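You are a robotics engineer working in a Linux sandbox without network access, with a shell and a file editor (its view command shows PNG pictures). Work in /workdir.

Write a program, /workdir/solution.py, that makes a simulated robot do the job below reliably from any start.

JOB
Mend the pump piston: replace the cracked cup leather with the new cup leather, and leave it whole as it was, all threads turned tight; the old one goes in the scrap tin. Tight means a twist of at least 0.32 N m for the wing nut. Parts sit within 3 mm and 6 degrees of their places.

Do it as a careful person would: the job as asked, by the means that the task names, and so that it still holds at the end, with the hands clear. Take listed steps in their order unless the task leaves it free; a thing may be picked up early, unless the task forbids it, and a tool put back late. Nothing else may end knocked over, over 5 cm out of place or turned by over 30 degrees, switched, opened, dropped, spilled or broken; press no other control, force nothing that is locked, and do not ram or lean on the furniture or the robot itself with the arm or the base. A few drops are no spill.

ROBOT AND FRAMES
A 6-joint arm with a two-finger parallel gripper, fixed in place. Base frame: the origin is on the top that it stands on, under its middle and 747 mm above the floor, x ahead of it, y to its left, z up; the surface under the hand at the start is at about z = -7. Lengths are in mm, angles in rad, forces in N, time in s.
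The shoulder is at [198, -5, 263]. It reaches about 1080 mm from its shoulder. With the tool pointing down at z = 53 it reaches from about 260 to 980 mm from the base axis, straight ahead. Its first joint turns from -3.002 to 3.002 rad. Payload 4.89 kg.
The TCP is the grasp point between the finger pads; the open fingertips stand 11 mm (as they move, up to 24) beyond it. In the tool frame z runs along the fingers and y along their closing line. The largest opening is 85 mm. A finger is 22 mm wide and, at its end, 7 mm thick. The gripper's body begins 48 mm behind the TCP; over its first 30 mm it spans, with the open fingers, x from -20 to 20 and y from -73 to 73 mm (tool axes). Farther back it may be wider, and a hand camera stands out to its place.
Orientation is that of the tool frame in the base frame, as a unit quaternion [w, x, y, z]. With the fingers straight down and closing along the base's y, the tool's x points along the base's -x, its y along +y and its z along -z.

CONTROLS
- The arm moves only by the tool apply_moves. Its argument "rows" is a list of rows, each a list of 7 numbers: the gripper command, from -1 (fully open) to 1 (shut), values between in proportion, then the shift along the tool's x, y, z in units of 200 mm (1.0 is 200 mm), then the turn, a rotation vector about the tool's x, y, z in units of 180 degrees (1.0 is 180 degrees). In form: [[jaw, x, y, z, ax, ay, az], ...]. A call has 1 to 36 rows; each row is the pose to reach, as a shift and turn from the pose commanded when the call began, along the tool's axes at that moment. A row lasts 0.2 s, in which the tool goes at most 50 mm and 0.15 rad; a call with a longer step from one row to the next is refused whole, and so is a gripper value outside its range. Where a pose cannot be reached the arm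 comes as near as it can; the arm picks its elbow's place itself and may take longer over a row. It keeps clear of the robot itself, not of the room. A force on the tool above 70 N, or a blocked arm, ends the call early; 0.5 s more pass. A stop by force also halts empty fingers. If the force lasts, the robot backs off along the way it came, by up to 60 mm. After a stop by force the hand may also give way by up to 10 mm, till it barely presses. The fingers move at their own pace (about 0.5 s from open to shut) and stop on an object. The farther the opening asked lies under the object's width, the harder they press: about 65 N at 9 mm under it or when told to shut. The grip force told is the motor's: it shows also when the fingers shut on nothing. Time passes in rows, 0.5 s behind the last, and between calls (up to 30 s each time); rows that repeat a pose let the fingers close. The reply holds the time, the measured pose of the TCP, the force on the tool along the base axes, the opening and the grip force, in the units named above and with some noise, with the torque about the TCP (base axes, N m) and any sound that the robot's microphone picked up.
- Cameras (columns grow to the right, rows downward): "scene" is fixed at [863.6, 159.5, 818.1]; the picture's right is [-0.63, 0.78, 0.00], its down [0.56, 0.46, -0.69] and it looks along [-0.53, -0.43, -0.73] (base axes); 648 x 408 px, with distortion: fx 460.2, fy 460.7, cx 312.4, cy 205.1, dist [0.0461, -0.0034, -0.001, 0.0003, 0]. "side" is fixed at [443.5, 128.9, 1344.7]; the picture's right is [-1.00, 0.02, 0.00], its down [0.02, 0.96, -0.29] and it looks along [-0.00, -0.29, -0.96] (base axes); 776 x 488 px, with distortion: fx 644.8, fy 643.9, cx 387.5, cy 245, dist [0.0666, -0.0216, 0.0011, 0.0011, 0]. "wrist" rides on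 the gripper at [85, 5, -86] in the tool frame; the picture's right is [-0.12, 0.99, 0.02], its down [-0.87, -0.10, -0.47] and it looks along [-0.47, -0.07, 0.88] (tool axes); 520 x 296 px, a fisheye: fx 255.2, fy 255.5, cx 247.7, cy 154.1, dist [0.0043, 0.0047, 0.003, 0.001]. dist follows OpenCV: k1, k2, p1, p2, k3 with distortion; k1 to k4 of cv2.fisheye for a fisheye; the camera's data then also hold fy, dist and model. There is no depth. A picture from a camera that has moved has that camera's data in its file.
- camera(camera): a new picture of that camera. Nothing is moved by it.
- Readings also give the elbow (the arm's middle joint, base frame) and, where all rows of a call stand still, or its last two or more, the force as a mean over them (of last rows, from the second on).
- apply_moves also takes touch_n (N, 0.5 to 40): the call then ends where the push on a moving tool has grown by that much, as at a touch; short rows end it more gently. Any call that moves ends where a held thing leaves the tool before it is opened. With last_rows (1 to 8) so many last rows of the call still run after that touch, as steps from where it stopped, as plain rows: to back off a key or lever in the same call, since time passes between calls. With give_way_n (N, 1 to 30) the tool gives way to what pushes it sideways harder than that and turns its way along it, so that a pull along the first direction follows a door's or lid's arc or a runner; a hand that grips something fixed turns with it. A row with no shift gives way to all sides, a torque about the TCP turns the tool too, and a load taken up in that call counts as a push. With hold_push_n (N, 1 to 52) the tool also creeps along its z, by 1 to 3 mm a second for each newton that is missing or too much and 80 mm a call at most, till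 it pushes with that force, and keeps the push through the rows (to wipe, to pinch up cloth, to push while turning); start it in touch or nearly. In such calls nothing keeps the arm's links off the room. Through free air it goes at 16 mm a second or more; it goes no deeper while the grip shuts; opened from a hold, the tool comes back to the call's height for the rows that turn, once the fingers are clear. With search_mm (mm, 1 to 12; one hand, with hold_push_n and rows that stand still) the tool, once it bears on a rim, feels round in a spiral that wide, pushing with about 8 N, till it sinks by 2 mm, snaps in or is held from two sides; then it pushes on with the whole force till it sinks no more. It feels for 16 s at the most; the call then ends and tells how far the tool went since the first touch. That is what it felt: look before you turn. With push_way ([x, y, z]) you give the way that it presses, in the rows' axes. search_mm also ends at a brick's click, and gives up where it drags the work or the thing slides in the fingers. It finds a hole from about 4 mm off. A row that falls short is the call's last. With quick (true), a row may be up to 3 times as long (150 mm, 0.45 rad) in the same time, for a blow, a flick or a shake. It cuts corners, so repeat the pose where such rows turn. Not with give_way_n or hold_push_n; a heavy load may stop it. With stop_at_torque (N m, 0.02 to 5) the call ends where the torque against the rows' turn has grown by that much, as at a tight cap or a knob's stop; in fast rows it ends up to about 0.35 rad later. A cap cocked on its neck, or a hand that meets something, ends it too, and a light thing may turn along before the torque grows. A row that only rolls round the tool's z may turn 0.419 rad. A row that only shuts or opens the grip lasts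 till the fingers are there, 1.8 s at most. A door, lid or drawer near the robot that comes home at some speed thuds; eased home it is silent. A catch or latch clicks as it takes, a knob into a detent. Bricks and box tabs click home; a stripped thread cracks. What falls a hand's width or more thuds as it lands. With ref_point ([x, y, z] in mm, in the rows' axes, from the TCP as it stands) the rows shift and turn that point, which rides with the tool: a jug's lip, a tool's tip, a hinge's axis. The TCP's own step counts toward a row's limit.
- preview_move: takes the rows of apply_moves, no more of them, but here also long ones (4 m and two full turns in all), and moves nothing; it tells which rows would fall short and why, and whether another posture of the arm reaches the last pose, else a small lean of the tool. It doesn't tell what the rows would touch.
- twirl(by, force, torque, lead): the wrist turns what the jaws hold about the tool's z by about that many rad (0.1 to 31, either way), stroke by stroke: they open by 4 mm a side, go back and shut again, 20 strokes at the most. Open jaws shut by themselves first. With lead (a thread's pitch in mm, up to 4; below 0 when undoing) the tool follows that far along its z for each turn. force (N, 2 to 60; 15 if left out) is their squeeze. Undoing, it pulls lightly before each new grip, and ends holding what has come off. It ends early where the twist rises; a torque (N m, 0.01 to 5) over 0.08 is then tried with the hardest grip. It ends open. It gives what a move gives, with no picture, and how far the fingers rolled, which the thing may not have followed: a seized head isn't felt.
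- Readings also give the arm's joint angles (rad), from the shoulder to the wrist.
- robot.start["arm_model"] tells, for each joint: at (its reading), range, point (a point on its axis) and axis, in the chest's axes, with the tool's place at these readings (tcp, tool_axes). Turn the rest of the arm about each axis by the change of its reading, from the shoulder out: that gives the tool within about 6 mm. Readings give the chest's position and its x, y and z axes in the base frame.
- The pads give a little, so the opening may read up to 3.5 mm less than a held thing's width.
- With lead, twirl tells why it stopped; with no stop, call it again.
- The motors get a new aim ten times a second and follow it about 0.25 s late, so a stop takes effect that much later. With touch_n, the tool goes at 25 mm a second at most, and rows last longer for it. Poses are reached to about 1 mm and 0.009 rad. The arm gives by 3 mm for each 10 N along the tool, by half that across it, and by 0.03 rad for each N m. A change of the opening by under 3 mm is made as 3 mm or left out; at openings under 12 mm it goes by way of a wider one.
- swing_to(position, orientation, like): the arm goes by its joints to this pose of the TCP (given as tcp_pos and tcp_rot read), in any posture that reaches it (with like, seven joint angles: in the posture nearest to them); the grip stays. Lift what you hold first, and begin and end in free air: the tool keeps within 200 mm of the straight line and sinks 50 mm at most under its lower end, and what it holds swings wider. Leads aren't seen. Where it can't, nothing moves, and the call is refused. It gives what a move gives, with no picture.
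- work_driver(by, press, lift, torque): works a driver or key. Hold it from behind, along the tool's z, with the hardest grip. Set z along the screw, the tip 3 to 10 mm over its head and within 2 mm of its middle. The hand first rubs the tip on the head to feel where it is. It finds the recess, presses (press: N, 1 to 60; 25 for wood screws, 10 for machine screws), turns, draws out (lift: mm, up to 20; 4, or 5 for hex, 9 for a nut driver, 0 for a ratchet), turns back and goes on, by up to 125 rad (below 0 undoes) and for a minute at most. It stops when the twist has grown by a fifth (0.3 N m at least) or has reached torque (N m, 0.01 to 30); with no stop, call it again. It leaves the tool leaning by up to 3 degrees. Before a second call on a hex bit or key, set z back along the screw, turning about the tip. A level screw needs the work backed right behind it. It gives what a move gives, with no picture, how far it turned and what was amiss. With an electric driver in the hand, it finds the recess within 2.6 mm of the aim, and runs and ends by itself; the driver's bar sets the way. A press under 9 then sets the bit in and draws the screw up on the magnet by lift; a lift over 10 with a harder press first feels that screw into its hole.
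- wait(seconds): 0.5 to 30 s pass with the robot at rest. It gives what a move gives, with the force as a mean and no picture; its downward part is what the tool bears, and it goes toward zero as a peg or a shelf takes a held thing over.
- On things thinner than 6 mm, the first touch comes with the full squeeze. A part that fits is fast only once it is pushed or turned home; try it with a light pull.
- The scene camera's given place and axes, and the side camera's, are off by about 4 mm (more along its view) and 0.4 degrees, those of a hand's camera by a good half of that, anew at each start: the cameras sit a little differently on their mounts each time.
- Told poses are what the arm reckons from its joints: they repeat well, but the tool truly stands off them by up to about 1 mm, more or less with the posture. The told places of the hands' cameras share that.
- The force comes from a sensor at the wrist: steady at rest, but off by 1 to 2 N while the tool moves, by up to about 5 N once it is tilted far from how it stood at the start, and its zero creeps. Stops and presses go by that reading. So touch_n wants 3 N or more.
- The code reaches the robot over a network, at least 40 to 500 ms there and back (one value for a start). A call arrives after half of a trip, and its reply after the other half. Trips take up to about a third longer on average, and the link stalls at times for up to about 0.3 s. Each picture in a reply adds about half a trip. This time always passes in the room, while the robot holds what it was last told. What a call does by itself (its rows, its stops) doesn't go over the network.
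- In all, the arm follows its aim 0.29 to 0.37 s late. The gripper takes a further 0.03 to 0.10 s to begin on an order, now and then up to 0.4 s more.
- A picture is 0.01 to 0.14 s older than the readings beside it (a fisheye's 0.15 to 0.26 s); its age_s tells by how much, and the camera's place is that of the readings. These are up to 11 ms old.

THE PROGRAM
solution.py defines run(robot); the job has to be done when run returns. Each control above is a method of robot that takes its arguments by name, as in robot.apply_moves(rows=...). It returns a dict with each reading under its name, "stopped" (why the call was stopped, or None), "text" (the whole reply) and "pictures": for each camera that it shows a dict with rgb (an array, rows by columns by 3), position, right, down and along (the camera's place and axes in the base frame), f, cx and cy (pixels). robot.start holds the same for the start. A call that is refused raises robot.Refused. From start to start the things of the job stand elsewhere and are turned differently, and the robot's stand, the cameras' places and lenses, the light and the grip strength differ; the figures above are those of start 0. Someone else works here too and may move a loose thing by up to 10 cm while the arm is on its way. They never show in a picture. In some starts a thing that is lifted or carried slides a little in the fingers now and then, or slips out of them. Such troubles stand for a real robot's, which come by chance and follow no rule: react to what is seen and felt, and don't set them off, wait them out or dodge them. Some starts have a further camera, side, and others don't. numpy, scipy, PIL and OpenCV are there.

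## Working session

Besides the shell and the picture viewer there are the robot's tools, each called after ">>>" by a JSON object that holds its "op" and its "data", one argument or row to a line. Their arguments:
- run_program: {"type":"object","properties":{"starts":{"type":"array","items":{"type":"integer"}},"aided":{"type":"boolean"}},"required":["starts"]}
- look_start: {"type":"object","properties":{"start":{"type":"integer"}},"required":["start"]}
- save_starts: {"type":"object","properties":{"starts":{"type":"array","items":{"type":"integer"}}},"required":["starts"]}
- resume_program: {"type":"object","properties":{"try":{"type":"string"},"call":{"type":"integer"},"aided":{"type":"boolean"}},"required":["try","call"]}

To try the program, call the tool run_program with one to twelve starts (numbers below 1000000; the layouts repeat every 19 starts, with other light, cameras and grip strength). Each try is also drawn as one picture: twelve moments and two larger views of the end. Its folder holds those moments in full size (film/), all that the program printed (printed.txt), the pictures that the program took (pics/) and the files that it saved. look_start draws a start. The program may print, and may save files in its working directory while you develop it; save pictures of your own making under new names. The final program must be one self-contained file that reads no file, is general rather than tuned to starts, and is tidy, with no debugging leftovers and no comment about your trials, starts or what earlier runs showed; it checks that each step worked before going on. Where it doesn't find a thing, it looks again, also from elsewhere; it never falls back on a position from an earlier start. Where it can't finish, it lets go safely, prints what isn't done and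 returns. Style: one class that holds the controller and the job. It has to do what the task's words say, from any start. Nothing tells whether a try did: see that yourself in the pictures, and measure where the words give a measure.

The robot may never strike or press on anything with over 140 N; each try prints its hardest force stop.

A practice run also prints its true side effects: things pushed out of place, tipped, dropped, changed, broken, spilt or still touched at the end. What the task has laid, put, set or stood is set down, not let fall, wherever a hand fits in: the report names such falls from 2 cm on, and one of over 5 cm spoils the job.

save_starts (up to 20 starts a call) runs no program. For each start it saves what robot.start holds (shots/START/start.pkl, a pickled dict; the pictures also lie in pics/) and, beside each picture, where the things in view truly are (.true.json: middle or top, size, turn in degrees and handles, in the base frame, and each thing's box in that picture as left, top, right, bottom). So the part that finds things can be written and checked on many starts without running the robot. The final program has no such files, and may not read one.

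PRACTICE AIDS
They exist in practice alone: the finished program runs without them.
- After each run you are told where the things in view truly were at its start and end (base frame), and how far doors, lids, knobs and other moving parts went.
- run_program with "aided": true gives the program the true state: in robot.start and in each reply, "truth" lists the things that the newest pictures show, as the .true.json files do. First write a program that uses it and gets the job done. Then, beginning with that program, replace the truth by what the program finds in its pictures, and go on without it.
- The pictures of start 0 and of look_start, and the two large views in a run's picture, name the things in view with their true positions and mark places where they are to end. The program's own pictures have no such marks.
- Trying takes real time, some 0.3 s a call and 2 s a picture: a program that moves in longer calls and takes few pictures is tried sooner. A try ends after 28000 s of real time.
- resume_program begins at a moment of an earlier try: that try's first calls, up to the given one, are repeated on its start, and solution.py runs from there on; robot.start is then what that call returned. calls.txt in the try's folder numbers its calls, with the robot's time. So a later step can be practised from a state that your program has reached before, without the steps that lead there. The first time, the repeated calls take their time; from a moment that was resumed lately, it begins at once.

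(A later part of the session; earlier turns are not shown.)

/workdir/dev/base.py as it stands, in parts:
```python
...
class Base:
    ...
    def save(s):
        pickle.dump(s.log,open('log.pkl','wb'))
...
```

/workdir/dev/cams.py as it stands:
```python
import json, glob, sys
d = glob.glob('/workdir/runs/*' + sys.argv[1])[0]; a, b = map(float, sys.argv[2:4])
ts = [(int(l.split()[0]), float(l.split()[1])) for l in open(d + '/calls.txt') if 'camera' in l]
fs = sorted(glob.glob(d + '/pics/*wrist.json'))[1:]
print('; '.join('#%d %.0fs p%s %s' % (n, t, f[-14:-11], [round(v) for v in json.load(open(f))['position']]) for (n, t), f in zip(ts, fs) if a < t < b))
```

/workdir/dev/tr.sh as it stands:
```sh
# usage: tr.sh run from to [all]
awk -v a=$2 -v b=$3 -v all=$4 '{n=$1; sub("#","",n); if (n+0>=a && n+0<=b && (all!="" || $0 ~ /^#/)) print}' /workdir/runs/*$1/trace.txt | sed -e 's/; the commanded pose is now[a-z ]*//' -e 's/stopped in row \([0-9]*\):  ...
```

```bash
cd /workdir && cp dev/final_v7.py solution.py; grep -n "HOLD_DOWN\|^TWIST\|^TIGHT\|^GIVE" solution.py | head; grep -n "def stalls" -A6 solution.py; grep -n "def screwed" -A4 solution.py; grep -n "def pressed" -A4 solution.py; W=170 sh dev/tr.sh 098_start1098 22 42 1; echo; W=170 sh dev/tr.sh 098_start1100 22 38 1; echo; W=170 sh dev/tr.sh 098_start1100 260 364 1; sed -n '22,60p' runs/097_start1098/calls.txt | tr '\n' ';'; echo; sed -n '260,292p' runs/097_start1100/calls.txt | tr '\n' ';'
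```

```text
19:TIGHT, TWIST = .42, .65  # N m: the least that is taken for tight (.32 and a margin), and what the nut is given
20:HOLD_DOWN = 55.  # the push on the nut that keeps the loose jig from turning with it
21:GIVE, SWAY = .43, .1  # mm that the arm yields for each newton of a downward push: upward, and away from its base
1252:        self.go(pressed(self.aim, .75 * HOLD_DOWN), pace=4, rest=3)
1253:        more = np.clip(HOLD_DOWN - self.push(), 0., .4 * HOLD_DOWN)
1255:        return Bag(zero=zero, push=.75 * HOLD_DOWN + more)
131:def stalls(twists):
132-    """Whether a strong twist has stayed level over the last steps of a turn, as it does when the jig turns along."""
133-    return len(twists) > 4 and min(twists[-5:]) > .25 and abs(sum(twists[-2:]) - sum(twists[-5:-3])) < .1
134-
135-
136-def reach_of_tips(width):
137-    """How far the fingertips stand beyond the TCP at an opening."""
121:def screwed(stop, turn):
122-    """The stop after a turn that follows the rod's thread."""
123-    return moved(stop, turn * PITCH / (2 * np.pi), turn)
124-
125-
126:def pressed(stop, force):
127-    """What to aim at so that the tool stays at a stop and pushes down with a force."""
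128-    return stop - force * stop_at(SWAY * np.cos(bearing(stop)), SWAY * np.sin(bearing(stop)), GIVE)
129-
130-
#22 see jig wing nut True <[447.6 -412.9 -5.36] y155.4 t0.0 sc0.59> 0.61 463.6 318.1 [0.05 0.20 0.00] | wing nut [447 -413] z142 y155 t0 | piston jig [447 -413] z-3 y155 
   23 t45 travel r9 p[447.5 -413.0 202.4] y-25.0 j-0.62 F[1.10 -0.70 0.20] T[0.11 0.17 0.01] w12.2 g0  
   24 t49 feel_down r28 p[447.6 -413.1 179.4] y-25.0 j-0.62 F[1.20 -0.10 0.90] T[0.04 0.18 0.00] w12.2 g0 stopped in row 14: the force on the tool changed b 
   25 t50 bear_on_nut r2 p[447.6 -413.1 179.4] y-25.0 j-0.62 F[1.21 0.06 0.46] T[0.02 0.21 0.00] w12.2 g0  
#25 felt True 1.63 | piston jig [447 -413] z-3 y155 t0 | wing nut [447 -413] z142 y155 t0
   26 t57 bear_on_nut r3 p[447.7 -413.0 179.7] y-24.8 j-0.62 F[1.07 0.38 0.90] T[0.07 0.13 0.11] w5.9 g26  
   27 t59 bear_on_nut r8 p[447.5 -412.7 179.4] y-24.8 j-0.62 F[1.90 -2.83 39.2] T[0.26 0.21 0.11] w5.9 g26  
   28 t61 bear_on_nut r5 p[447.5 -412.7 179.3] y-24.8 j-0.62 F[2.43 -1.81 53.0] T[0.33 0.25 0.12] w5.9 g26  
   29 t62 turn_nut r3 p[447.5 -412.7 179.3] y-21.2 j-0.68 F[2.20 -1.50 54.1] T[0.33 0.08 -0.59] w5.9 g25  
   30 t64 turn_nut r3 p[447.4 -412.7 179.3] y-16.0 j-0.78 F[1.80 -0.80 53.4] T[0.23 0.07 -0.07] w5.9 g26  
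   31 t65 turn_nut r3 p[447.4 -412.7 179.4] y-11.4 j-0.86 F[1.60 -1.70 53.5] T[0.37 0.03 -0.06] w5.9 g26  
   32 t67 turn_nut r3 p[447.4 -412.7 179.4] y-6.8 j-0.94 F[1.40 -2.00 55.4] T[0.53 0.05 -0.07] w5.9 g26  
#32 loose [0.60 0.08 0.07 0.08]
   33 t70 leave_nut r10 p[447.6 -413.0 179.5] y-6.7 j-0.94 F[0.74 -1.42 0.18] T[0.23 0.11 0.01] w14.0 g0  
   34 t71 rise r3 p[447.6 -412.9 207.3] y-6.7 j-0.94 F[0.96 -0.48 -0.15] T[0.09 0.17 -0.01] w14.0 g0  
#34 STEP 2 take the wing nut off
   35 t74 travel r6 p[447.6 -412.9 207.2] y-6.7 j-0.94 F[1.20 -0.79 -0.53] T[0.08 0.20 -0.01] w84.7 g0  
   37 t77 look_round r10 p[447.7 -413.1 207.1] y-186.5 j2.20 F[0.80 -0.70 -0.10] T[0.10 0.12 -0.02] w84.7 g0  
#38 see jig wing nut True <[447.7 -413.0 -3.73] y155.4 t0.0 sc0.62> 0.63 407.1 337.8 [0.08 -0.10 0.00] | wing nut [447 -413] z142 y173 t0 | piston jig [447 -413] z-3 y155
   39 t80 travel r9 p[447.6 -413.0 207.0] y-97.0 j0.64 F[0.68 -0.01 -0.36] T[-0.02 0.11 0.01] w84.7 g0  
   40 t82 grip_on_rod r2 p[447.6 -413.0 207.0] y-97.1 j0.64 F[0.73 0.05 -0.52] T[0.01 0.12 0.01] w84.7 g0  
   41 t84 travel r6 p[447.8 -413.0 192.7] y-97.1 j0.64 F[0.40 0.00 0.60] T[-0.01 0.08 0.00] w64.8 g0  
   42 t88 grip r13 p[448.0 -413.0 171.5] y-97.1 j0.64 F[1.24 0.21 -0.01] T[-0.05 0.18 0.02] w64.8 g0  
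#42 short wing nut 0.00 | wing nut [447 -413] z142 y173 t0

#22 see jig wing nut True <[532.8 -278.0 -1.59] y28.9 t0.0 sc0.55> 0.66 469.8 298.7 [-0.17 0.09 0.00] | wing nut [533 -278] z139 y-150 t0 | piston jig [533 -278] z-5 y-15
   23 t47 travel r10 p[533.3 -278.1 206.2] y-87.7 j0.75 F[-0.10 0.20 0.10] T[-0.03 -0.01 0.00] w13.1 g0  
   24 t49 travel r6 p[533.3 -277.7 203.9] y-150.7 j1.85 F[-0.20 0.20 0.10] T[-0.03 -0.03 0.02] w13.1 g0  
   25 t54 feel_down r28 p[532.9 -278.4 177.5] y-150.7 j1.85 F[-0.10 -0.20 0.40] T[0.02 -0.01 0.01] w13.1 g0 stopped in row 18: the force on the tool changed b 
   26 t55 bear_on_nut r2 p[532.9 -278.4 177.5] y-150.7 j1.85 F[-0.08 -0.19 0.50] T[0.03 0.01 0.01] w13.1 g0  
#26 felt True -1.02 | piston jig [533 -278] z-5 y-150 t0 | wing nut [533 -278] z139 y-150 t0
   27 t57 bear_on_nut r3 p[532.7 -278.0 177.8] y-150.7 j1.85 F[-0.36 0.40 0.96] T[0.09 0.03 0.02] w6.1 g62  
   28 t60 bear_on_nut r8 p[532.7 -278.0 177.7] y-150.7 j1.85 F[0.91 0.09 40.5] T[0.08 0.21 0.02] w5.5 g62  
   29 t62 bear_on_nut r5 p[532.6 -277.9 177.7] y-150.7 j1.85 F[1.21 1.25 54.3] T[0.06 0.25 0.02] w5.5 g63  
   30 t63 turn_nut r3 p[532.6 -277.9 177.7] y-146.5 j1.78 F[0.80 1.40 54.7] T[-0.01 0.17 -0.05] w5.5 g62  
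   31 t65 turn_nut r3 p[532.5 -277.9 177.7] y-141.7 j1.70 F[1.20 1.50 54.3] T[-0.04 0.19 -0.06] w5.5 g62  
   32 t66 turn_nut r3 p[532.5 -277.9 177.7] y-137.1 j1.61 F[0.30 0.60 54.7] T[0.16 -0.05 -0.06] w6.1 g62  
#32 loose [0.07 0.08 0.08]
   33 t69 leave_nut r10 p[532.8 -278.1 177.6] y-136.9 j1.61 F[-0.56 0.20 0.77] T[0.03 -0.02 0.00] w14.1 g0  
   34 t71 rise r3 p[532.7 -277.8 205.3] y-136.9 j1.61 F[-0.40 0.04 0.39] T[0.04 -0.01 -0.01] w14.1 g0  
#34 STEP 2 take the wing nut off
   35 t74 travel r7 p[532.8 -277.8 205.1] y-106.9 j1.09 F[0.08 -0.03 0.05] T[0.00 0.01 -0.01] w85.1 g0  
   37 t77 look_round r10 p[533.1 -277.8 205.2] y73.3 j-2.06 F[-0.20 -0.10 0.00] T[0.03 -0.03 -0.01] w85.1 g0  
#38 see jig wing nut True <[532.9 -278.1 -2.61] y28.7 t0.0 sc0.57> 0.64 374.0 314.4 [0.07 -0.15 0.00] | wing nut [533 -278] z139 y-137 t0 | piston jig [533 -278] z-5 y-15

   260 t668 bear_on_nut r8 p[530.5 -276.6 178.9] y46.5 j-1.59 F[1.23 -1.33 41.3] T[0.17 0.13 0.04] w5.5 g62  
   261 t669 bear_on_nut r5 p[530.4 -276.5 178.9] y46.5 j-1.59 F[1.22 -0.27 55.0] T[0.16 0.13 0.04] w5.5 g62  
   262 t671 turn_nut r3 p[530.4 -276.5 178.9] y43.3 j-1.53 F[1.20 0.10 55.0] T[0.02 0.20 0.05] w6.1 g62  
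   263 t673 turn_nut r3 p[530.3 -276.4 178.9] y39.7 j-1.47 F[1.60 0.30 55.3] T[0.00 0.20 0.06] w6.1 g63  
   264 t674 turn_nut r3 p[530.3 -276.3 178.9] y36.5 j-1.41 F[1.60 0.60 54.9] T[-0.02 0.21 0.04] w6.1 g62  
   265 t676 turn_nut r3 p[530.3 -276.2 178.8] y28.3 j-1.27 F[1.50 0.60 55.1] T[0.01 0.18 0.04] w6.1 g62  
   266 t677 turn_nut r3 p[530.3 -276.1 178.9] y20.0 j-1.13 F[1.90 0.50 55.1] T[0.04 0.20 0.05] w6.1 g62  
   267 t679 turn_nut r3 p[530.3 -276.0 178.9] y12.3 j-0.99 F[2.60 1.20 55.4] T[-0.16 0.39 0.04] w5.5 g63  
   268 t680 turn_nut r3 p[530.3 -275.9 178.8] y4.1 j-0.84 F[2.40 1.10 55.3] T[0.06 0.30 0.04] w5.5 g62  
   269 t682 turn_nut r3 p[530.3 -275.8 178.8] y-3.8 j-0.71 F[3.40 1.10 54.8] T[-0.01 0.61 0.04] w5.5 g62  
   270 t683 turn_nut r3 p[530.4 -275.7 178.7] y-11.9 j-0.56 F[4.80 3.30 55.3] T[0.13 0.50 0.05] w5.5 g62  
   271 t685 turn_nut r3 p[530.4 -275.6 178.7] y-20.0 j-0.42 F[4.90 3.40 55.5] T[0.13 0.50 0.05] w5.5 g63  
   272 t686 turn_nut r3 p[530.5 -275.6 178.7] y-27.7 j-0.29 F[5.10 2.80 54.9] T[0.20 0.52 0.04] w5.5 g62  
   273 t688 turn_nut r3 p[530.5 -275.6 178.6] y-36.0 j-0.15 F[4.20 2.30 55.5] T[0.21 0.38 0.05] w5.5 g62  
   274 t690 turn_nut r3 p[530.6 -275.4 178.7] y-43.9 j-0.01 F[4.90 0.90 52.6] T[0.40 0.37 0.04] w5.5 g62  
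   275 t691 turn_nut r3 p[530.7 -275.3 178.6] y-51.7 j0.13 F[4.40 1.00 52.9] T[0.40 0.30 0.04] w5.5 g62  
   276 t693 turn_nut r3 p[530.8 -275.2 178.6] y-60.0 j0.27 F[4.30 1.00 53.4] T[0.40 0.27 0.04] w5.5 g63  
   277 t694 turn_nut r3 p[530.8 -275.2 178.6] y-68.1 j0.41 F[4.30 1.10 53.1] T[0.36 0.31 0.04] w6.1 g62  
   278 t696 turn_nut r3 p[530.9 -275.1 178.5] y-75.9 j0.55 F[3.20 1.80 53.2] T[0.23 0.09 0.04] w6.1 g63  
   279 t698 turn_nut r3 p[531.0 -275.1 178.5] y-84.1 j0.69 F[3.40 2.10 53.0] T[0.16 0.11 0.04] w6.1 g63  
   280 t699 turn_nut r3 p[531.1 -275.0 178.5] y-92.3 j0.83 F[4.90 4.30 52.6] T[0.20 0.12 0.03] w6.1 g62  
   281 t701 turn_nut r3 p[531.1 -274.9 178.2] y-100.0 j0.96 F[5.30 4.30 52.8] T[0.18 0.10 0.06] w6.1 g62  
   282 t702 turn_nut r3 p[531.2 -274.9 178.2] y-108.0 j1.11 F[5.30 3.90 53.5] T[0.23 0.09 0.05] w6.1 g62  
   283 t704 turn_nut r3 p[531.4 -274.9 178.2] y-116.2 j1.25 F[5.60 5.10 52.5] T[-0.09 0.17 0.05] w6.1 g62  
   284 t705 turn_nut r3 p[531.5 -274.9 178.1] y-124.3 j1.40 F[8.80 4.10 51.9] T[-0.21 0.09 0.04] w6.1 g62  
   285 t708 leave_nut r10 p[530.1 -276.8 178.7] y-124.3 j1.39 F[3.37 1.91 0.23] T[0.02 0.11 0.00] w14.1 g0  
   286 t710 rise r3 p[530.3 -276.9 206.3] y-124.3 j1.39 F[0.30 -0.31 0.10] T[0.11 0.10 -0.01] w14.1 g0  
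#286 tight [0.04 0.05 0.03] 24 [0.04 0.03 0.03 0.03 0.03 0.03 0.03 0.02 0.05 0.04 0.04 0.03] | piston jig [531 -276] z-5 y-150 t0 | wing nut [531 -276] z140 y59 t0
   287 t713 travel r7 p[530.4 -276.9 206.2] y-94.5 j0.87 F[0.49 -0.25 -0.04] T[0.06 0.11 0.00] w85.1 g0  
   289 t716 look_round r10 p[530.6 -276.9 206.1] y85.5 j-2.27 F[-0.10 -0.30 0.00] T[0.06 0.02 -0.01] w85.1 g0  
#290 see jig wing nut True <[530.8 -276.9 -2.53] y29.2 t0.0 sc0.58> 0.64 354.5 322.4 [-0.25 -0.16 0.00] | wing nut [531 -276] z140 y59 t0 | piston jig [531 -276] z-5 y-15
#290 gap 0.47
   291 t720 travel r9 p[530.4 -276.8 203.9] y58.9 j-1.81 F[0.50 -0.30 0.30] T[0.04 0.09 0.00] w12.7 g0  
   292 t725 feel_down r28 p[530.8 -276.8 177.8] y58.9 j-1.81 F[0.50 -0.40 0.60] T[0.05 0.10 0.00] w12.7 g0 stopped in row 18: the force on the tool changed b 
   293 t726 bear_on_nut r2 p[530.8 -276.8 177.8] y58.9 j-1.81 F[0.52 -0.53 0.41] T[0.10 0.10 0.00] w12.7 g0  
#293 felt True -0.11 | piston jig [531 -276] z-5 y-150 t0 | wing nut [531 -276] z140 y59 t0
   294 t728 bear_on_nut r3 p[531.0 -276.9 177.9] y58.9 j-1.81 F[1.33 -0.83 0.34] T[0.06 0.09 0.00] w5.5 g62  
   295 t731 bear_on_nut r8 p[530.7 -276.8 177.8] y58.9 j-1.81 F[1.34 -1.47 40.8] T[0.23 0.11 0.00] w5.5 g63  
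   296 t733 bear_on_nut r5 p[530.6 -276.7 177.8] y58.9 j-1.81 F[4.05 -2.14 53.8] T[0.28 0.08 0.01] w5.5 g63  
   297 t734 turn_nut r3 p[530.5 -276.6 177.8] y55.4 j-1.75 F[4.80 -1.90 54.0] T[0.22 0.20 0.03] w5.5 g62  
   298 t736 turn_nut r3 p[530.4 -276.5 177.8] y52.3 j-1.69 F[4.20 -2.00 53.9] T[0.22 0.10 0.04] w5.5 g63  
   299 t737 turn_nut r3 p[530.4 -276.5 177.7] y49.0 j-1.64 F[3.90 -1.10 53.6] T[-0.09 0.04 0.03] w5.5 g62  
   300 t739 turn_nut r3 p[530.4 -276.4 177.7] y40.9 j-1.49 F[2.10 0.40 54.7] T[0.04 0.28 0.03] w5.5 g62  
   301 t740 turn_nut r3 p[530.3 -276.3 177.7] y32.5 j-1.35 F[2.30 0.40 54.7] T[0.05 0.28 0.04] w5.5 g62  
   302 t742 turn_nut r3 p[530.3 -276.3 177.7] y24.7 j-1.21 F[2.50 1.10 55.5] T[-0.01 0.32 0.03] w5.5 g62  
   303 t744 turn_nut r3 p[530.3 -276.1 177.7] y16.6 j-1.06 F[1.80 0.50 55.3] T[0.09 0.22 0.04] w5.5 g63  
   304 t745 turn_nut r3 p[530.3 -276.0 177.7] y8.7 j-0.93 F[2.70 0.70 55.5] T[0.18 0.47 0.05] w5.5 g62  
   305 t747 turn_nut r3 p[530.3 -275.9 177.6] y0.7 j-0.79 F[3.80 0.30 54.8] T[0.04 0.64 0.04] w5.5 g62  
   306 t748 turn_nut r3 p[530.4 -275.8 177.6] y-7.5 j-0.65 F[5.20 3.00 55.3] T[0.17 0.54 0.04] w5.5 g62  
   307 t750 turn_nut r3 p[530.4 -275.8 177.5] y-15.4 j-0.51 F[5.40 2.50 55.1] T[0.22 0.57 0.04] w5.5 g63  
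   308 t752 turn_nut r3 p[530.5 -275.8 177.5] y-23.3 j-0.37 F[4.60 2.20 55.3] T[0.26 0.47 0.05] w5.5 g62  
   309 t753 turn_nut r3 p[530.3 -275.5 177.5] y-31.6 j-0.23 F[4.90 0.90 52.9] T[0.45 0.34 0.05] w5.5 g63  
   310 t755 turn_nut r3 p[530.4 -275.4 177.4] y-39.4 j-0.09 F[5.30 1.80 52.7] T[0.30 0.44 0.03] w5.5 g63  
   311 t756 turn_nut r3 p[530.5 -275.3 177.4] y-47.4 j0.05 F[4.40 1.60 52.6] T[0.33 0.31 0.04] w5.5 g63  
   312 t758 turn_nut r3 p[530.5 -275.3 177.3] y-55.7 j0.19 F[5.40 1.40 52.7] T[0.36 0.43 0.04] w5.5 g62  
   313 t759 turn_nut r3 p[530.6 -275.2 177.3] y-63.6 j0.33 F[4.80 1.10 53.0] T[0.38 0.38 0.04] w5.5 g62  
   314 t761 turn_nut r3 p[530.6 -275.1 177.2] y-71.5 j0.47 F[4.50 1.10 53.2] T[0.40 0.35 0.03] w5.5 g62  
   315 t762 turn_nut r3 p[530.7 -275.1 177.2] y-79.3 j0.61 F[4.60 1.30 52.9] T[0.38 0.38 0.04] w6.1 g62  
   316 t764 turn_nut r3 p[530.8 -275.0 177.1] y-87.7 j0.75 F[4.80 1.10 52.6] T[0.36 0.37 0.04] w6.1 g63  
   317 t766 turn_nut r3 p[530.9 -275.2 177.3] y-95.6 j0.89 F[6.20 3.60 53.1] T[0.39 0.33 0.06] w6.1 g62  
   318 t767 turn_nut r3 p[531.0 -275.2 177.3] y-103.6 j1.03 F[6.10 4.10 52.9] T[0.28 0.23 0.05] w6.1 g62  
   319 t769 turn_nut r3 p[531.2 -275.2 177.2] y-111.6 j1.17 F[8.00 3.50 52.1] T[0.18 0.14 0.04] w6.1 g63  
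   320 t770 turn_nut r3 p[531.2 -275.3 177.2] y-119.6 j1.31 F[10.1 3.10 52.0] T[0.15 0.52 0.04] w6.1 g63  
   321 t773 leave_nut r10 p[530.0 -277.1 178.1] y-119.7 j1.31 F[2.00 1.12 0.48] T[0.10 0.12 -0.01] w14.1 g0  
   322 t775 rise r3 p[530.1 -276.9 206.2] y-119.7 j1.31 F[0.10 -0.01 0.19] T[0.03 0.04 -0.03] w14.1 g0  
#322 tight [0.03 0.04 0.03] 25 [0.05 0.03 0.04 0.04 0.04 0.03 0.04 0.04 0.06 0.05 0.04 0.04] | piston jig [531 -276] z-5 y-150 t0 | wing nut [531 -276] z139 y-120 t0
   323 t778 travel r7 p[530.2 -276.9 206.0] y-89.6 j0.78 F[0.66 -0.38 0.26] T[0.06 0.12 -0.02] w85.1 g0  
   325 t781 look_round r10 p[530.2 -276.8 206.4] y-269.7 j-2.36 F[0.30 -0.50 0.30] T[0.08 0.06 0.00] w85.1 g0  
#326 see jig wing nut True <[530.7 -277.0 -2.64] y29.1 t0.0 sc0.57> 0.63 351.0 316.8 [-0.07 -0.14 0.00] | wing nut [531 -276] z139 y-120 t0 | piston jig [531 -276] z-5 y-
#326 gap -0.09
   327 t785 travel r7 p[530.2 -277.0 203.1] y60.3 j-1.83 F[0.70 -0.40 0.40] T[0.08 0.12 -0.01] w12.3 g0  
   328 t790 feel_down r28 p[530.5 -277.1 177.3] y60.3 j-1.83 F[0.60 -0.30 0.90] T[0.06 0.11 -0.01] w12.3 g0 stopped in row 19: the force on the tool changed b 
   329 t791 bear_on_nut r2 p[530.6 -277.1 177.3] y60.3 j-1.83 F[0.52 -0.42 0.64] T[0.07 0.09 -0.02] w12.3 g0  
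#329 felt True 0.06 | piston jig [531 -276] z-5 y-150 t0 | wing nut [531 -276] z139 y-120 t0
   330 t793 bear_on_nut r3 p[530.7 -277.2 177.7] y60.3 j-1.83 F[0.63 -0.66 1.47] T[-0.27 0.25 -0.23] w6.1 g62  
   331 t796 bear_on_nut r8 p[530.4 -277.1 177.6] y60.3 j-1.83 F[1.05 -1.75 41.2] T[0.39 0.12 0.01] w5.5 g62  
   332 t798 bear_on_nut r5 p[530.2 -277.0 177.6] y60.3 j-1.84 F[3.67 -2.28 54.2] T[0.39 0.03 0.00] w6.1 g62  
   333 t799 turn_nut r3 p[530.2 -276.9 177.6] y56.8 j-1.77 F[3.40 -1.20 54.2] T[0.15 -0.04 0.04] w5.5 g63  
   334 t801 turn_nut r3 p[530.2 -276.9 177.6] y53.4 j-1.72 F[-0.10 -0.20 54.9] T[0.23 -0.10 0.05] w5.5 g62  
   335 t802 turn_nut r3 p[530.1 -276.8 177.5] y50.1 j-1.66 F[0.70 -0.40 55.4] T[0.31 0.05 0.04] w5.5 g62  
   336 t804 turn_nut r3 p[530.1 -276.7 177.5] y42.3 j-1.52 F[1.20 -0.20 55.5] T[0.23 0.16 0.03] w5.5 g62  
   337 t805 turn_nut r3 p[530.0 -276.3 177.2] y34.1 j-1.37 F[1.70 0.80 55.4] T[0.04 0.26 0.05] w5.5 g62  
   338 t807 turn_nut r3 p[530.0 -276.2 177.1] y26.3 j-1.24 F[2.20 0.80 55.2] T[0.05 0.30 0.04] w5.5 g63  
   339 t808 turn_nut r3 p[530.0 -276.0 177.1] y17.9 j-1.09 F[2.20 0.70 55.1] T[0.07 0.25 0.07] w6.1 g62  
   340 t810 turn_nut r3 p[530.0 -275.9 177.1] y10.2 j-0.95 F[3.00 1.20 54.4] T[-0.07 0.47 0.08] w5.5 g62  
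   341 t811 turn_nut r3 p[530.1 -275.9 177.0] y1.9 j-0.81 F[2.90 1.30 54.9] T[-0.07 0.46 0.09] w5.5 g62  
   342 t813 turn_nut r3 p[530.1 -276.0 177.2] y-6.1 j-0.67 F[3.60 0.60 55.0] T[0.25 0.61 0.10] w5.5 g63  
   343 t814 turn_nut r3 p[530.1 -276.0 177.2] y-9.5 j-0.61 F[3.80 0.30 54.9] T[0.31 0.54 0.11] w6.1 g62  
   344 t816 turn_nut r3 p[530.0 -276.0 177.1] y-12.6 j-0.56 F[2.30 0.90 54.9] T[0.13 0.35 0.13] w6.1 g63  
   345 t818 turn_nut r3 p[530.0 -276.0 177.1] y-16.1 j-0.49 F[1.70 0.50 54.7] T[0.13 0.20 0.18] w6.1 g62  
   346 t819 turn_nut r3 p[530.0 -276.0 177.1] y-19.5 j-0.44 F[4.90 2.60 54.8] T[0.26 0.52 0.22] w6.1 g62  
   347 t821 turn_nut r3 p[530.1 -275.9 177.1] y-22.8 j-0.38 F[5.10 2.50 54.7] T[0.21 0.60 0.29] w6.1 g62  
   348 t822 turn_nut r3 p[530.0 -275.9 177.1] y-26.1 j-0.32 F[5.10 1.70 53.1] T[0.48 0.86 0.32] w6.1 g62  
   349 t824 turn_nut r3 p[529.9 -275.9 177.0] y-29.4 j-0.27 F[2.70 1.20 49.0] T[-0.30 -0.89 0.38] w6.1 g62  
   350 t826 turn_nut r3 p[529.9 -275.8 176.9] y-32.6 j-0.21 F[2.80 2.60 54.1] T[0.30 0.21 0.37] w6.1 g62  
   351 t827 turn_nut r3 p[529.9 -275.7 176.9] y-36.2 j-0.15 F[3.40 2.40 57.2] T[0.89 1.14 0.43] w6.1 g62  
   352 t829 turn_nut r3 p[529.9 -275.6 176.8] y-39.2 j-0.10 F[-0.90 3.90 53.6] T[0.23 0.04 0.64] w6.1 g62  
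   353 t830 turn_nut r3 p[529.9 -275.6 176.8] y-42.5 j-0.04 F[4.10 1.70 53.8] T[0.41 0.64 0.78] w6.1 g62  
   354 t833 leave_nut r10 p[530.0 -277.3 177.3] y-44.0 j-0.01 F[-1.96 1.38 1.54] T[0.05 0.09 -0.01] w14.1 g0  
   355 t835 rise r3 p[530.0 -277.0 205.7] y-44.0 j-0.01 F[0.60 -0.40 0.22] T[0.08 0.15 -0.02] w14.1 g0  
#355 tight [0.05 0.06 0.05] 22 [0.11 0.12 0.14 0.19 0.23 0.30 0.33 0.39 0.38 0.44 0.65 0.79] | piston jig [531 -276] z-5 y-150 t0 | wing nut [531 -276] z139 y138 t0
   356 t837 travel r6 p[530.0 -277.0 205.6] y-44.0 j-0.01 F[0.76 -0.62 -0.15] T[0.08 0.13 -0.03] w85.1 g0  
   357 t839 look_round r3 p[530.1 -277.0 205.5] y-22.1 j-0.39 F[0.40 -0.20 0.00] T[0.05 0.07 -0.02] w85.1 g0  
   359 t842 look_round r10 p[530.2 -277.0 205.4] y-202.3 j2.75 F[0.40 -0.60 0.40] T[0.08 0.08 -0.02] w85.1 g0  
#360 see jig wing nut True <[530.9 -276.9 -2.58] y29.4 t0.0 sc0.56> 0.61 329.6 309.2 [0.16 0.08 0.00] | wing nut [531 -276] z139 y138 t0 | piston jig [531 -276] z-5 y-150
#360 gap -0.06
   361 t845 let_go r2 p[530.2 -277.0 205.4] y-202.1 j2.75 F[0.45 -0.56 0.21] T[0.09 0.12 -0.02] w85.1 g0  
   362 t846 let_go r1 p[530.2 -277.0 205.4] y-202.1 j2.75 F[0.50 -0.57 0.23] T[0.08 0.08 -0.02] w85.1 g0  
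   363 t848 rise r3 p[530.3 -277.0 215.3] y-202.1 j2.75 F[0.40 -0.65 0.22] T[0.14 0.10 -0.03] w85.1 g0  
   364 t850 rise r5 p[530.3 -276.6 320.5] y-202.1 j2.75 F[0.31 -0.25 0.27] T[0.10 0.07 -0.03] w85.1 g0  
22 42.0 s camera;23 45.5 s apply_moves;24 49.7 s apply_moves;25 51.0 s apply_moves;26 52.6 s apply_moves;27 55.1 s apply_moves;28 56.9 s apply_moves;29 58.4 s apply_moves;30 59.9 s apply_moves;31 61.3 s apply_moves;32 62.9 s apply_moves;33 66.4 s apply_moves;34 67.7 s apply_moves;35 69.0 s apply_moves;36 70.4 s apply_moves;37 74.2 s apply_moves;38 75.7 s apply_moves;39 75.9 s camera;40 78.9 s apply_moves;41 79.1 s camera;42 82.3 s apply_moves;43 82.6 s camera;44 85.5 s apply_moves;45 85.7 s camera;46 89.2 s apply_moves;47 93.9 s apply_moves;48 95.1 s apply_moves;49 97.0 s apply_moves;50 99.5 s apply_moves;51 101.4 s apply_moves;52 102.8 s apply_moves;53 104.3 s apply_moves;54 105.8 s apply_moves;55 108.9 s apply_moves;56 110.3 s apply_moves;57 113.2 s apply_moves;58 113.4 s camera;59 116.5 s apply_moves;60 116.7 s camera;
260 663.3 s camera;261 666.4 s apply_moves;262 666.7 s camera;263 670.9 s apply_moves;264 675.3 s apply_moves;265 676.6 s apply_moves;266 678.4 s apply_moves;267 680.9 s apply_moves;268 682.9 s apply_moves;269 684.4 s apply_moves;270 686.0 s apply_moves;271 687.5 s apply_moves;272 689.0 s apply_moves;273 690.6 s apply_moves;274 692.2 s apply_moves;275 693.7 s apply_moves;276 695.2 s apply_moves;277 696.8 s apply_moves;278 698.4 s apply_moves;279 700.0 s apply_moves;280 701.5 s apply_moves;281 703.0 s apply_moves;282 704.6 s apply_moves;283 706.2 s apply_moves;284 707.7 s apply_moves;285 709.3 s apply_moves;286 712.5 s apply_moves;287 714.0 s apply_moves;288 716.8 s apply_moves;289 717.1 s camera;290 720.2 s apply_moves;291 720.5 s camera;292 724.0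 s apply_moves;
```

```bash
cd /workdir && python3 - <<'E'
def d(f):
    L=[l.split() for l in open(f) if l[0].isdigit()]
    t=[float(l[1]) for l in L]
    return [(int(l[0]), round(b-a,1), l[3][0]) for l,a,b in zip(L,[0]+t,t)]
for r in ('097','098'):
    x=d(f'runs/{r}_start1100/calls.txt')
    print(r,' '.join(f'{n}:{dt}' if c=='a' else 'C' for n,dt,c in x if 160<n<265 or n>325)); print()
E
W=170 sh dev/tr.sh 098_start1100 165 180 1; W=170 sh dev/tr.sh 098_start1100 222 255 1
cat > solution.py <<'E'
def run(robot):
    print(robot.start['text'])
E
```

```text
097 C 162:2.7 C 164:3.9 165:3.4 166:2.6 167:1.8 168:7.1 C 170:1.6 171:1.7 172:3.4 173:4.4 174:1.3 175:2.4 176:1.6 177:1.9 178:3.8 179:1.6 C 181:3.1 C 183:5.3 C 185:2.7 C 187:3.7 188:4.4 189:2.4 190:1.8 C C 193:5.7 C 195:1.6 196:1.7 197:3.4 198:3.9 199:1.5 200:2.4 C 202:3.1 C 204:5.4 C 206:2.7 C 208:6.4 209:4.1 210:2.4 211:1.8 212:5.6 C 214:2.6 215:2.3 216:6.0 217:4.3 218:1.2 219:1.8 220:1.1 221:2.0 222:3.1 C 224:3.2 C 226:3.3 C 228:3.1 C 230:3.3 231:1.3 232:2.3 233:3.6 234:2.6 235:2.1 236:4.1 237:4.4 238:4.1 239:4.4 240:4.1 241:4.4 242:4.6 243:4.3 244:4.2 245:4.4 246:4.1 247:4.4 248:4.1 249:4.4 250:4.3 251:4.4 252:4.4 253:4.4 254:4.4 255:1.6 256:1.1 257:1.6 258:3.4 259:1.5 C 261:3.1 C 263:4.2 264:4.4 C 327:3.2 C 329:3.8 330:4.7 331:1.3 332:1.8 333:2.5 334:2.0 335:1.6 336:1.5 337:1.5 338:1.6 339:1.5 340:1.6 341:1.5 342:1.5 343:1.6 344:1.5 345:1.6 346:1.5 347:1.6 348:1.5 349:1.6 350:1.5 351:1.6 352:1.5 353:1.6 354:1.6 355:3.1 356:1.5 357:2.9 C 359:3.1 C 361:1.9 362:1.2 363:1.5 364:2.0

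098 C 162:4.2 163:3.3 164:2.4 165:1.7 166:6.8 C 168:1.5 169:1.7 170:3.4 171:4.9 172:1.5 173:2.6 C 175:3.1 C 177:5.4 C 179:2.7 C 181:3.7 182:4.3 183:2.4 184:1.8 C C 187:5.7 C 189:1.6 190:1.7 191:3.4 192:4.2 193:1.5 194:2.4 C 196:3.1 C 198:5.5 C 200:2.7 C 202:4.1 203:4.2 204:2.5 205:1.7 206:5.6 C 208:2.6 209:2.5 210:6.0 211:4.5 212:1.1 213:1.8 214:1.1 215:2.0 216:4.4 C 218:3.1 C 220:4.2 C 222:3.1 C 224:4.1 225:1.3 226:2.4 227:3.5 228:2.4 229:2.3 230:4.1 231:4.4 232:4.4 233:4.4 234:4.3 235:4.5 236:4.4 237:4.4 238:4.6 239:4.3 240:4.2 241:4.7 242:4.3 243:4.4 244:4.2 245:4.3 246:4.1 247:4.0 248:1.2 249:1.9 250:2.1 251:1.6 C 253:3.1 C 255:3.7 256:2.3 257:4.4 258:1.3 259:1.8 260:2.5 261:1.9 262:1.6 263:1.6 264:1.6 C 327:3.4 328:4.8 329:1.4 330:1.7 331:2.5 332:2.0 333:1.5 334:1.6 335:1.6 336:1.5 337:1.5 338:1.6 339:1.5 340:1.6 341:1.5 342:1.6 343:1.5 344:1.6 345:1.5 346:1.6 347:1.5 348:1.5 349:1.8 350:1.5 351:1.6 352:1.5 353:1.6 354:3.1 355:1.6 356:2.5 357:1.7 C 359:3.1 C 361:2.0 362:1.2 363:1.6 364:1.9

   165 t409 pick_up r4 p[616.6 -58.3 79.1] y40.2 j-1.05 F[-0.30 0.40 -3.60] T[-0.05 -0.04 0.00] w44.8 g58  
   166 t416 travel r29 p[532.0 -278.2 201.9] y10.1 j-0.95 F[0.10 0.10 -3.70] T[0.00 0.02 0.00] w44.8 g58  
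#167 held spreader <[-0.82 -0.12 39.0] y-140.1 t179.4> 0.89 [-0.63 -0.12 1.71] | spreader [532 -278] z163 y179 t0
#167 over rod 0.69 [-0.82 -0.21 0.00]
   168 t418 put_on r1 p[531.2 -277.7 201.4] y10.1 j-0.95 F[0.00 0.20 -3.50] T[-0.03 0.01 0.00] w44.8 g58  
   169 t420 put_on r4 p[531.2 -277.8 193.6] y10.1 j-0.95 F[0.02 0.21 -3.79] T[-0.05 0.05 0.01] w44.8 g58  
   170 t423 feel_down r12 p[531.7 -277.8 181.1] y10.1 j-0.95 F[0.20 0.10 -4.00] T[-0.01 0.01 0.00] w44.8 g58  
   171 t428 feel_down r12 p[531.5 -276.7 122.7] y10.1 j-0.95 F[1.10 3.90 1.70] T[-0.01 0.04 0.01] w44.5 g56 stopped in row 12: the force on the tool changed b 
#171 slid spreader 0.00 0.00 -66.9 -2.34 | spreader [532 -276] z84 y177 t2
   172 t429 release r2 p[530.8 -277.8 123.7] y10.1 j-0.95 F[0.10 0.95 -0.20] T[0.00 -0.03 0.00] w59.3 g0  
   173 t432 travel r8 p[532.2 -278.5 206.5] y10.1 j-0.95 F[0.12 0.22 -0.03] T[-0.02 0.00 -0.02] w85.1 g0  
   175 t435 look_round r10 p[532.3 -278.4 206.3] y-169.9 j2.18 F[-0.20 0.20 -0.10] T[-0.02 -0.02 -0.02] w85.1 g0  
#176 see jig spreader True <[532.8 -276.4 -2.61] y29.9 t0.0 sc0.65> 0.65 327.3 216.0 [0.44 1.65 0.00] | spreader [532 -277] z85 y176 t0 | piston jig [532 -276] z-5 y-150 
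#176 STEP 8 put the valve cage on
   177 t441 travel r19 p[431.9 -133.4 93.2] y-110.2 j1.23 F[0.36 0.23 0.37] T[0.01 0.05 0.00] w85.1 g0  
   179 t444 look_round r8 p[432.0 -133.4 93.1] y25.3 j-1.13 F[-0.20 0.20 -0.10] T[-0.02 -0.02 0.01] w85.1 g0  
#180 see part valve cage <[432.6 -133.3 -4.19] y-0.0 t0.0 sc0.70> 0.66 True [0.18 0.24] | valve cage [433 -133] z-5 y-150 t0
#180 grip valve cage [432.6 -133.3 26.3 0.44 0.00 0.00] 0.00 0.00 | valve cage [433 -133] z-5 y-150 t0
   222 t547 look_round r10 p[531.0 -277.0 205.2] y-166.6 j2.13 F[0.10 -0.50 0.30] T[0.09 0.02 0.00] w85.1 g0  
#223 see jig wing nut True <[531.6 -276.9 -2.61] y29.9 t0.0 sc0.52> 0.68 231.8 257.4 [-0.10 0.10 0.00] | wing nut [532 -276] z147 y73 t0 | piston jig [532 -276] z-5 y-150
#223 gap 7.86
   224 t551 travel r12 p[531.0 -276.8 205.4] y-17.1 j-0.48 F[-0.01 0.27 0.19] T[-0.01 -0.01 0.00] w85.1 g0  
   225 t552 grip_on_rod r2 p[531.0 -276.8 205.4] y-17.1 j-0.48 F[0.04 0.26 0.18] T[-0.02 0.02 -0.01] w85.1 g0  
   226 t555 travel r6 p[531.0 -276.9 198.3] y-17.1 j-0.48 F[-0.20 0.10 0.10] T[0.00 -0.01 0.01] w64.4 g0  
   227 t558 grip r13 p[531.3 -276.9 178.3] y-17.1 j-0.48 F[0.29 0.02 0.44] T[0.03 0.05 0.02] w64.0 g0  
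#227 short wing nut 0.00 | wing nut [532 -276] z147 y73 t0
   228 t561 grip r6 p[531.8 -276.0 178.6] y-17.1 j-0.48 F[0.74 1.76 1.15] T[0.07 0.00 0.01] w46.7 g64  
#228 closed wing nut <[-0.11 -0.05 31.3] y89.8 t179.7> | wing nut [532 -276] z147 y73 t0
   229 t563 run_down r6 p[531.9 -275.8 178.4] y-73.1 j0.50 F[3.30 2.90 16.0] T[-0.04 -0.08 0.05] w46.7 g64  
   230 t567 regrip r12 p[532.2 -276.8 177.9] y-253.3 j-2.64 F[1.22 0.46 0.56] T[-0.03 -0.05 0.03] w46.7 g64  
   231 t571 run_down r17 p[531.8 -275.5 177.3] y-72.9 j0.49 F[1.30 2.80 15.0] T[0.45 0.05 0.04] w46.7 g64  
   232 t576 regrip r12 p[531.8 -276.7 177.7] y-253.1 j-2.65 F[1.90 0.66 0.82] T[0.04 -0.14 0.00] w46.7 g64  
   233 t580 run_down r17 p[531.4 -275.5 176.8] y-73.2 j0.50 F[1.50 4.50 16.7] T[0.12 0.19 0.03] w46.7 g64  
   234 t584 regrip r12 p[531.8 -276.7 176.2] y-253.0 j-2.65 F[1.95 0.43 1.14] T[0.06 -0.05 0.03] w46.7 g64  
   235 t589 run_down r17 p[531.7 -275.7 175.6] y-72.8 j0.49 F[0.80 4.50 15.4] T[0.26 0.06 0.03] w46.7 g63  
   236 t593 regrip r12 p[531.7 -276.6 175.5] y-253.0 j-2.65 F[1.72 0.15 0.59] T[0.06 0.01 0.00] w46.7 g64  
   237 t598 run_down r17 p[531.6 -275.7 174.8] y-73.0 j0.50 F[2.70 3.80 14.0] T[0.08 0.19 0.03] w46.7 g64  
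   238 t602 regrip r12 p[531.5 -276.3 174.7] y-253.0 j-2.65 F[1.11 0.28 0.62] T[0.05 -0.06 0.03] w46.7 g64  
   239 t607 run_down r17 p[531.7 -275.9 173.9] y-72.9 j0.49 F[1.20 3.80 16.8] T[0.16 0.13 0.04] w46.7 g64  
   240 t611 regrip r12 p[531.7 -276.6 173.9] y-252.9 j-2.65 F[1.56 -0.01 0.74] T[0.09 0.01 -0.02] w46.7 g64  
   241 t616 run_down r17 p[531.3 -275.6 173.0] y-72.8 j0.49 F[2.20 3.40 14.3] T[0.13 0.20 0.04] w46.7 g64  
   242 t620 regrip r12 p[531.7 -276.3 172.9] y-253.0 j-2.64 F[1.08 0.79 0.33] T[0.07 -0.03 -0.01] w46.7 g64  
   243 t624 run_down r17 p[531.6 -275.9 172.0] y-73.1 j0.50 F[0.30 3.40 15.1] T[0.09 -0.12 0.04] w46.7 g64  
   244 t628 regrip r12 p[531.6 -276.4 172.0] y-253.2 j-2.65 F[1.16 0.11 0.67] T[0.04 -0.05 0.03] w46.7 g64  
   245 t633 run_down r17 p[531.4 -275.7 171.2] y-73.0 j0.50 F[3.40 4.50 14.9] T[0.08 0.14 0.04] w46.7 g64  
   246 t637 regrip r12 p[531.7 -276.7 171.2] y-253.3 j-2.64 F[1.10 -0.19 0.67] T[0.05 0.09 0.03] w46.7 g64  
   247 t641 run_down r15 p[530.9 -275.8 170.5] y-42.9 j-0.03 F[3.60 3.40 14.9] T[0.19 0.17 0.04] w46.7 g64  
   248 t642 run_down r1 p[530.9 -275.8 170.5] y-42.9 j-0.03 F[0.20 4.00 1.80] T[0.04 0.03 0.04] w46.7 g64  
   249 t644 release r2 p[530.9 -275.8 170.5] y-42.9 j-0.03 F[0.37 -0.60 0.29] T[0.10 0.04 0.01] w60.0 g0  
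   250 t646 travel r6 p[531.1 -276.8 205.3] y-42.9 j-0.03 F[-0.12 -0.03 0.07] T[0.02 0.03 0.00] w85.1 g0  
   251 t648 look_round r3 p[531.1 -276.8 205.3] y-22.3 j-0.39 F[-0.10 -0.30 0.00] T[0.07 0.00 0.00] w85.1 g0  
   253 t651 look_round r10 p[531.4 -277.0 205.4] y-202.3 j2.75 F[0.70 0.10 -0.30] T[-0.01 0.11 0.01] w85.1 g0  
#254 see jig wing nut True <[531.0 -276.7 -2.61] y29.9 t0.0 sc0.57> 0.69 369.0 311.9 [-0.57 0.18 0.00] | wing nut [531 -276] z141 y-133 t0 | piston jig [531 -276] z-5 y-1
#254 gap 1.16
   255 t655 travel r9 p[531.2 -276.8 205.1] y-43.9 j-0.01 F[0.10 -0.50 0.00] T[0.08 0.04 0.01] w13.7 g0  
```

>>> {"op": "resume_program", "data": {
  "try": "097_start1098",
  "call": 33
}}

```text
start 1098: the program ran to its end; ended at 67 s after 0 calls; force stops 1, the hardest at 70 N; side effects: none; picture: runs/099_start1098/film.png
truly, at the start (base frame, mm): piston jig middle [447.0, -413.0, 75.0], turned 155.0 degrees; piston plate middle [447.0, -413.0, 78.0], turned 155.0 degrees; cup leather middle [673.0, -249.0, 13.0], turned 28.0 degrees; brass spreader middle [447.0, -413.0, 100.0], turned 155.0 degrees; valve cage middle [447.0, -413.0, 127.0], turned 155.0 degrees; wing nut middle [447.0, -413.0, 155.0], turned 155.0 degrees; cracked cup leather middle [447.0, -413.0, 91.0], turned 155.0 degrees; scrap tin top [187.0, -276.0, 0.0], turned 172.0 degrees
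truly, at the end (base frame, mm): piston jig middle [447.0, -414.0, 75.0], turned 155.0 degrees; piston plate middle [447.0, -414.0, 78.0], turned 155.0 degrees; cup leather middle [673.0, -249.0, 13.0], turned 28.0 degrees; brass spreader middle [447.0, -414.0, 100.0], turned 155.0 degrees; valve cage middle [447.0, -414.0, 127.0], turned 158.0 degrees; wing nut middle [447.0, -414.0, 155.0], turned -169.0 degrees; cracked cup leather middle [447.0, -414.0, 91.0], turned 155.0 degrees; scrap tin top [187.0, -276.0, 0.0], turned 172.0 degrees; spares board middle [684.0, -279.0, 1.0], turned -158.0 degrees; frog game leaflet middle [690.0, -637.0, 127.0], turned 180.0 degrees; scrap tin middle [187.0, -276.0, 11.0], turned 172.0 degrees; pump piston leaflet middle [64.0, -539.0, 127.0], turned 178.0 degrees
time_s: 66.4
tcp_pos: [448.5, -413.2, 180.2]
tcp_rot: [0.002, 0.053, 0.999, 0.0]
force: [1.0, -0.1, -0.4]
mean force: [0.72, -0.4, 2.06]
wrist_torque: [0.01, 0.15, 0.0]
gripper_width: 14.0
finger_force: 0.1
joint angles: [-1.056, 0.34, 0.0, 1.894, 2.236, 1.569, -0.949]
elbow: [136.0, -120.1, 664.0]
joints allow a turn about the tool's z of: [4.014, -2.094]
chest position: [0.0, -0.1, 262.9]
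chest axes: [[1.0, 0.0, 0.0], [0.0, 1.0, 0.0], [0.0, 0.0, 1.0]]
stops so far: 1, the hardest at 70 N
stopped in row 10: the force on the tool passed its limit at 70 N (the readings are from after the stop); the commanded pose is now the measured one
```

>>> {"op": "resume_program", "data": {
  "try": "097_start1100",
  "call": 173
}}

```text
start 1100: the program ran to its end; ended at 430 s after 0 calls; force stops 1, the hardest at 70 N; side effects: pp spreader is still touched; picture: runs/100_start1100/film.png
truly, at the start (base frame, mm): piston jig middle [533.0, -278.0, 73.0], turned -150.0 degrees; piston plate middle [533.0, -278.0, 76.0], turned -150.0 degrees; cup leather middle [725.0, -230.0, 12.0], turned -89.0 degrees; brass spreader middle [533.0, -278.0, 98.0], turned -150.0 degrees; valve cage middle [533.0, -278.0, 125.0], turned -150.0 degrees; wing nut middle [533.0, -278.0, 152.0], turned -150.0 degrees; cracked cup leather middle [533.0, -278.0, 89.0], turned -150.0 degrees; scrap tin top [320.0, -301.0, -1.0], turned -176.0 degrees; scrap tin middle [320.0, -301.0, 10.0], turned -176.0 degrees
truly, at the end (base frame, mm): piston jig middle [533.0, -278.0, 73.0], turned -150.0 degrees; piston plate middle [532.0, -278.0, 76.0], turned -150.0 degrees; cup leather middle [533.0, -278.0, 89.0], turned -97.0 degrees; brass spreader middle [532.0, -279.0, 101.0], turned 177.0 degrees; valve cage middle [433.0, -133.0, 10.0], turned -150.0 degrees; wing nut middle [538.0, -104.0, 8.0], turned -72.0 degrees; cracked cup leather middle [321.0, -302.0, 7.0], turned -128.0 degrees; scrap tin top [321.0, -301.0, -1.0], turned -176.0 degrees; spares board middle [700.0, -167.0, 0.0], turned 159.0 degrees; scrap tin middle [321.0, -301.0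, 10.0], turned -176.0 degrees; frog game leaflet middle [802.0, -559.0, 136.0], turned -177.0 degrees; pump piston leaflet middle [207.0, -558.0, 136.0], turned -174.0 degrees
time_s: 429.5
tcp_pos: [532.2, -278.4, 123.2]
tcp_rot: [-0.001, -0.089, 0.996, 0.0]
force: [1.3, 0.0, -3.7]
wrist_torque: [0.05, 0.0, 0.01]
gripper_width: 44.5
finger_force: 55.7
joint angles: [-0.778, 0.403, 0.0, 1.995, 2.398, 1.573, -0.958]
elbow: [184.0, -112.1, 654.0]
joints allow a turn about the tool's z of: [4.014, -2.094]
chest position: [-0.0, 0.1, 262.9]
chest axes: [[1.0, 0.0, -0.0001], [0.0, 1.0, 0.0], [0.0001, 0.0, 1.0]]
stops so far: 1, the hardest at 70 N
stopped in row 10: the force on the tool passed its limit at 70 N (the readings are from after the stop); the commanded pose is now the measured one
```

```bash
cd /workdir && cp dev/final_v7.py solution.py && cmp solution.py runs/097_start1106/solution.py && echo restored; python3 dev/cams.py 097_start1101 340 470; sed -n '178,190p' runs/097_start1099/calls.txt | tr '\n' ';'; echo; sed -n '177,186p' runs/097_start1098/calls.txt | tr '\n' ';'; python3 - <<'E'
from PIL import Image
fs=['097_start1099/pics/215','097_start1099/pics/217','097_start1099/pics/232','097_start1098/pics/150','097_start1098/pics/233','097_start1098/pics/366','097_start1106/pics/258','097_start1106/pics/271','097_start1099/pics/180']
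W=Image.new('RGB',(520*3,296*3))
for i,f in enumerate(fs):
    im=Image.open('runs/'+f+'_wrist.png').convert('RGB').resize((520,296))
    W.paste(im,(520*(i%3),296*(i//3)))
W.save('/tmp/m97.png')
E
grep -n -E "open\(|pickle|truth|log\(|imwrite|\.save\(" solution.py; python3 -c "import solution; print(solution.run)"
```

```text
restored
#157 342s p192 [280, 622, 276]; #163 359s p199 [231, 443, 271]; #170 374s p206 [231, 443, 286]; #172 377s p208 [161, 581, 285]; #174 382s p211 [54, 352, 178]; #176 385s p213 [182, 289, 178]; #179 395s p216 [208, 593, 482]; #181 397s p218 [127, 520, 482]; #183 400s p220 [199, 439, 483]; #185 403s p223 [281, 511, 482]; #187 410s p225 [11, 282, 178]; #189 412s p227 [129, 362, 177]; #195 432s p234 [172, 438, 282]; #203 448s p243 [188, 435, 286]; #205 451s p245 [202, 589, 286]; #207 458s p247 [-40, 539, 177]; #209 461s p249 [103, 545, 177]
178 457.2 s camera;179 460.9 s apply_moves;180 464.3 s apply_moves;181 466.9 s apply_moves;182 468.6 s apply_moves;183 470.1 s apply_moves;184 471.7 s apply_moves;185 473.1 s apply_moves;186 475.4 s apply_moves;187 479.0 s apply_moves;188 479.3 s camera;189 482.5 s apply_moves;190 482.8 s camera;
177 446.4 s camera;178 447.8 s apply_moves;179 450.0 s apply_moves;180 451.2 s apply_moves;181 452.7 s apply_moves;182 453.9 s apply_moves;183 456.2 s apply_moves;184 461.2 s apply_moves;185 461.5 s camera;186 464.5 s apply_moves;429:    r, g, b = np.moveaxis(np.log(rgb / np.maximum(count, 1)[..., None] + 6), -1, 0)
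826:        light = top.light * (top.light < np.log(225))
<function run at 0x7f7baba8d4e0>
```

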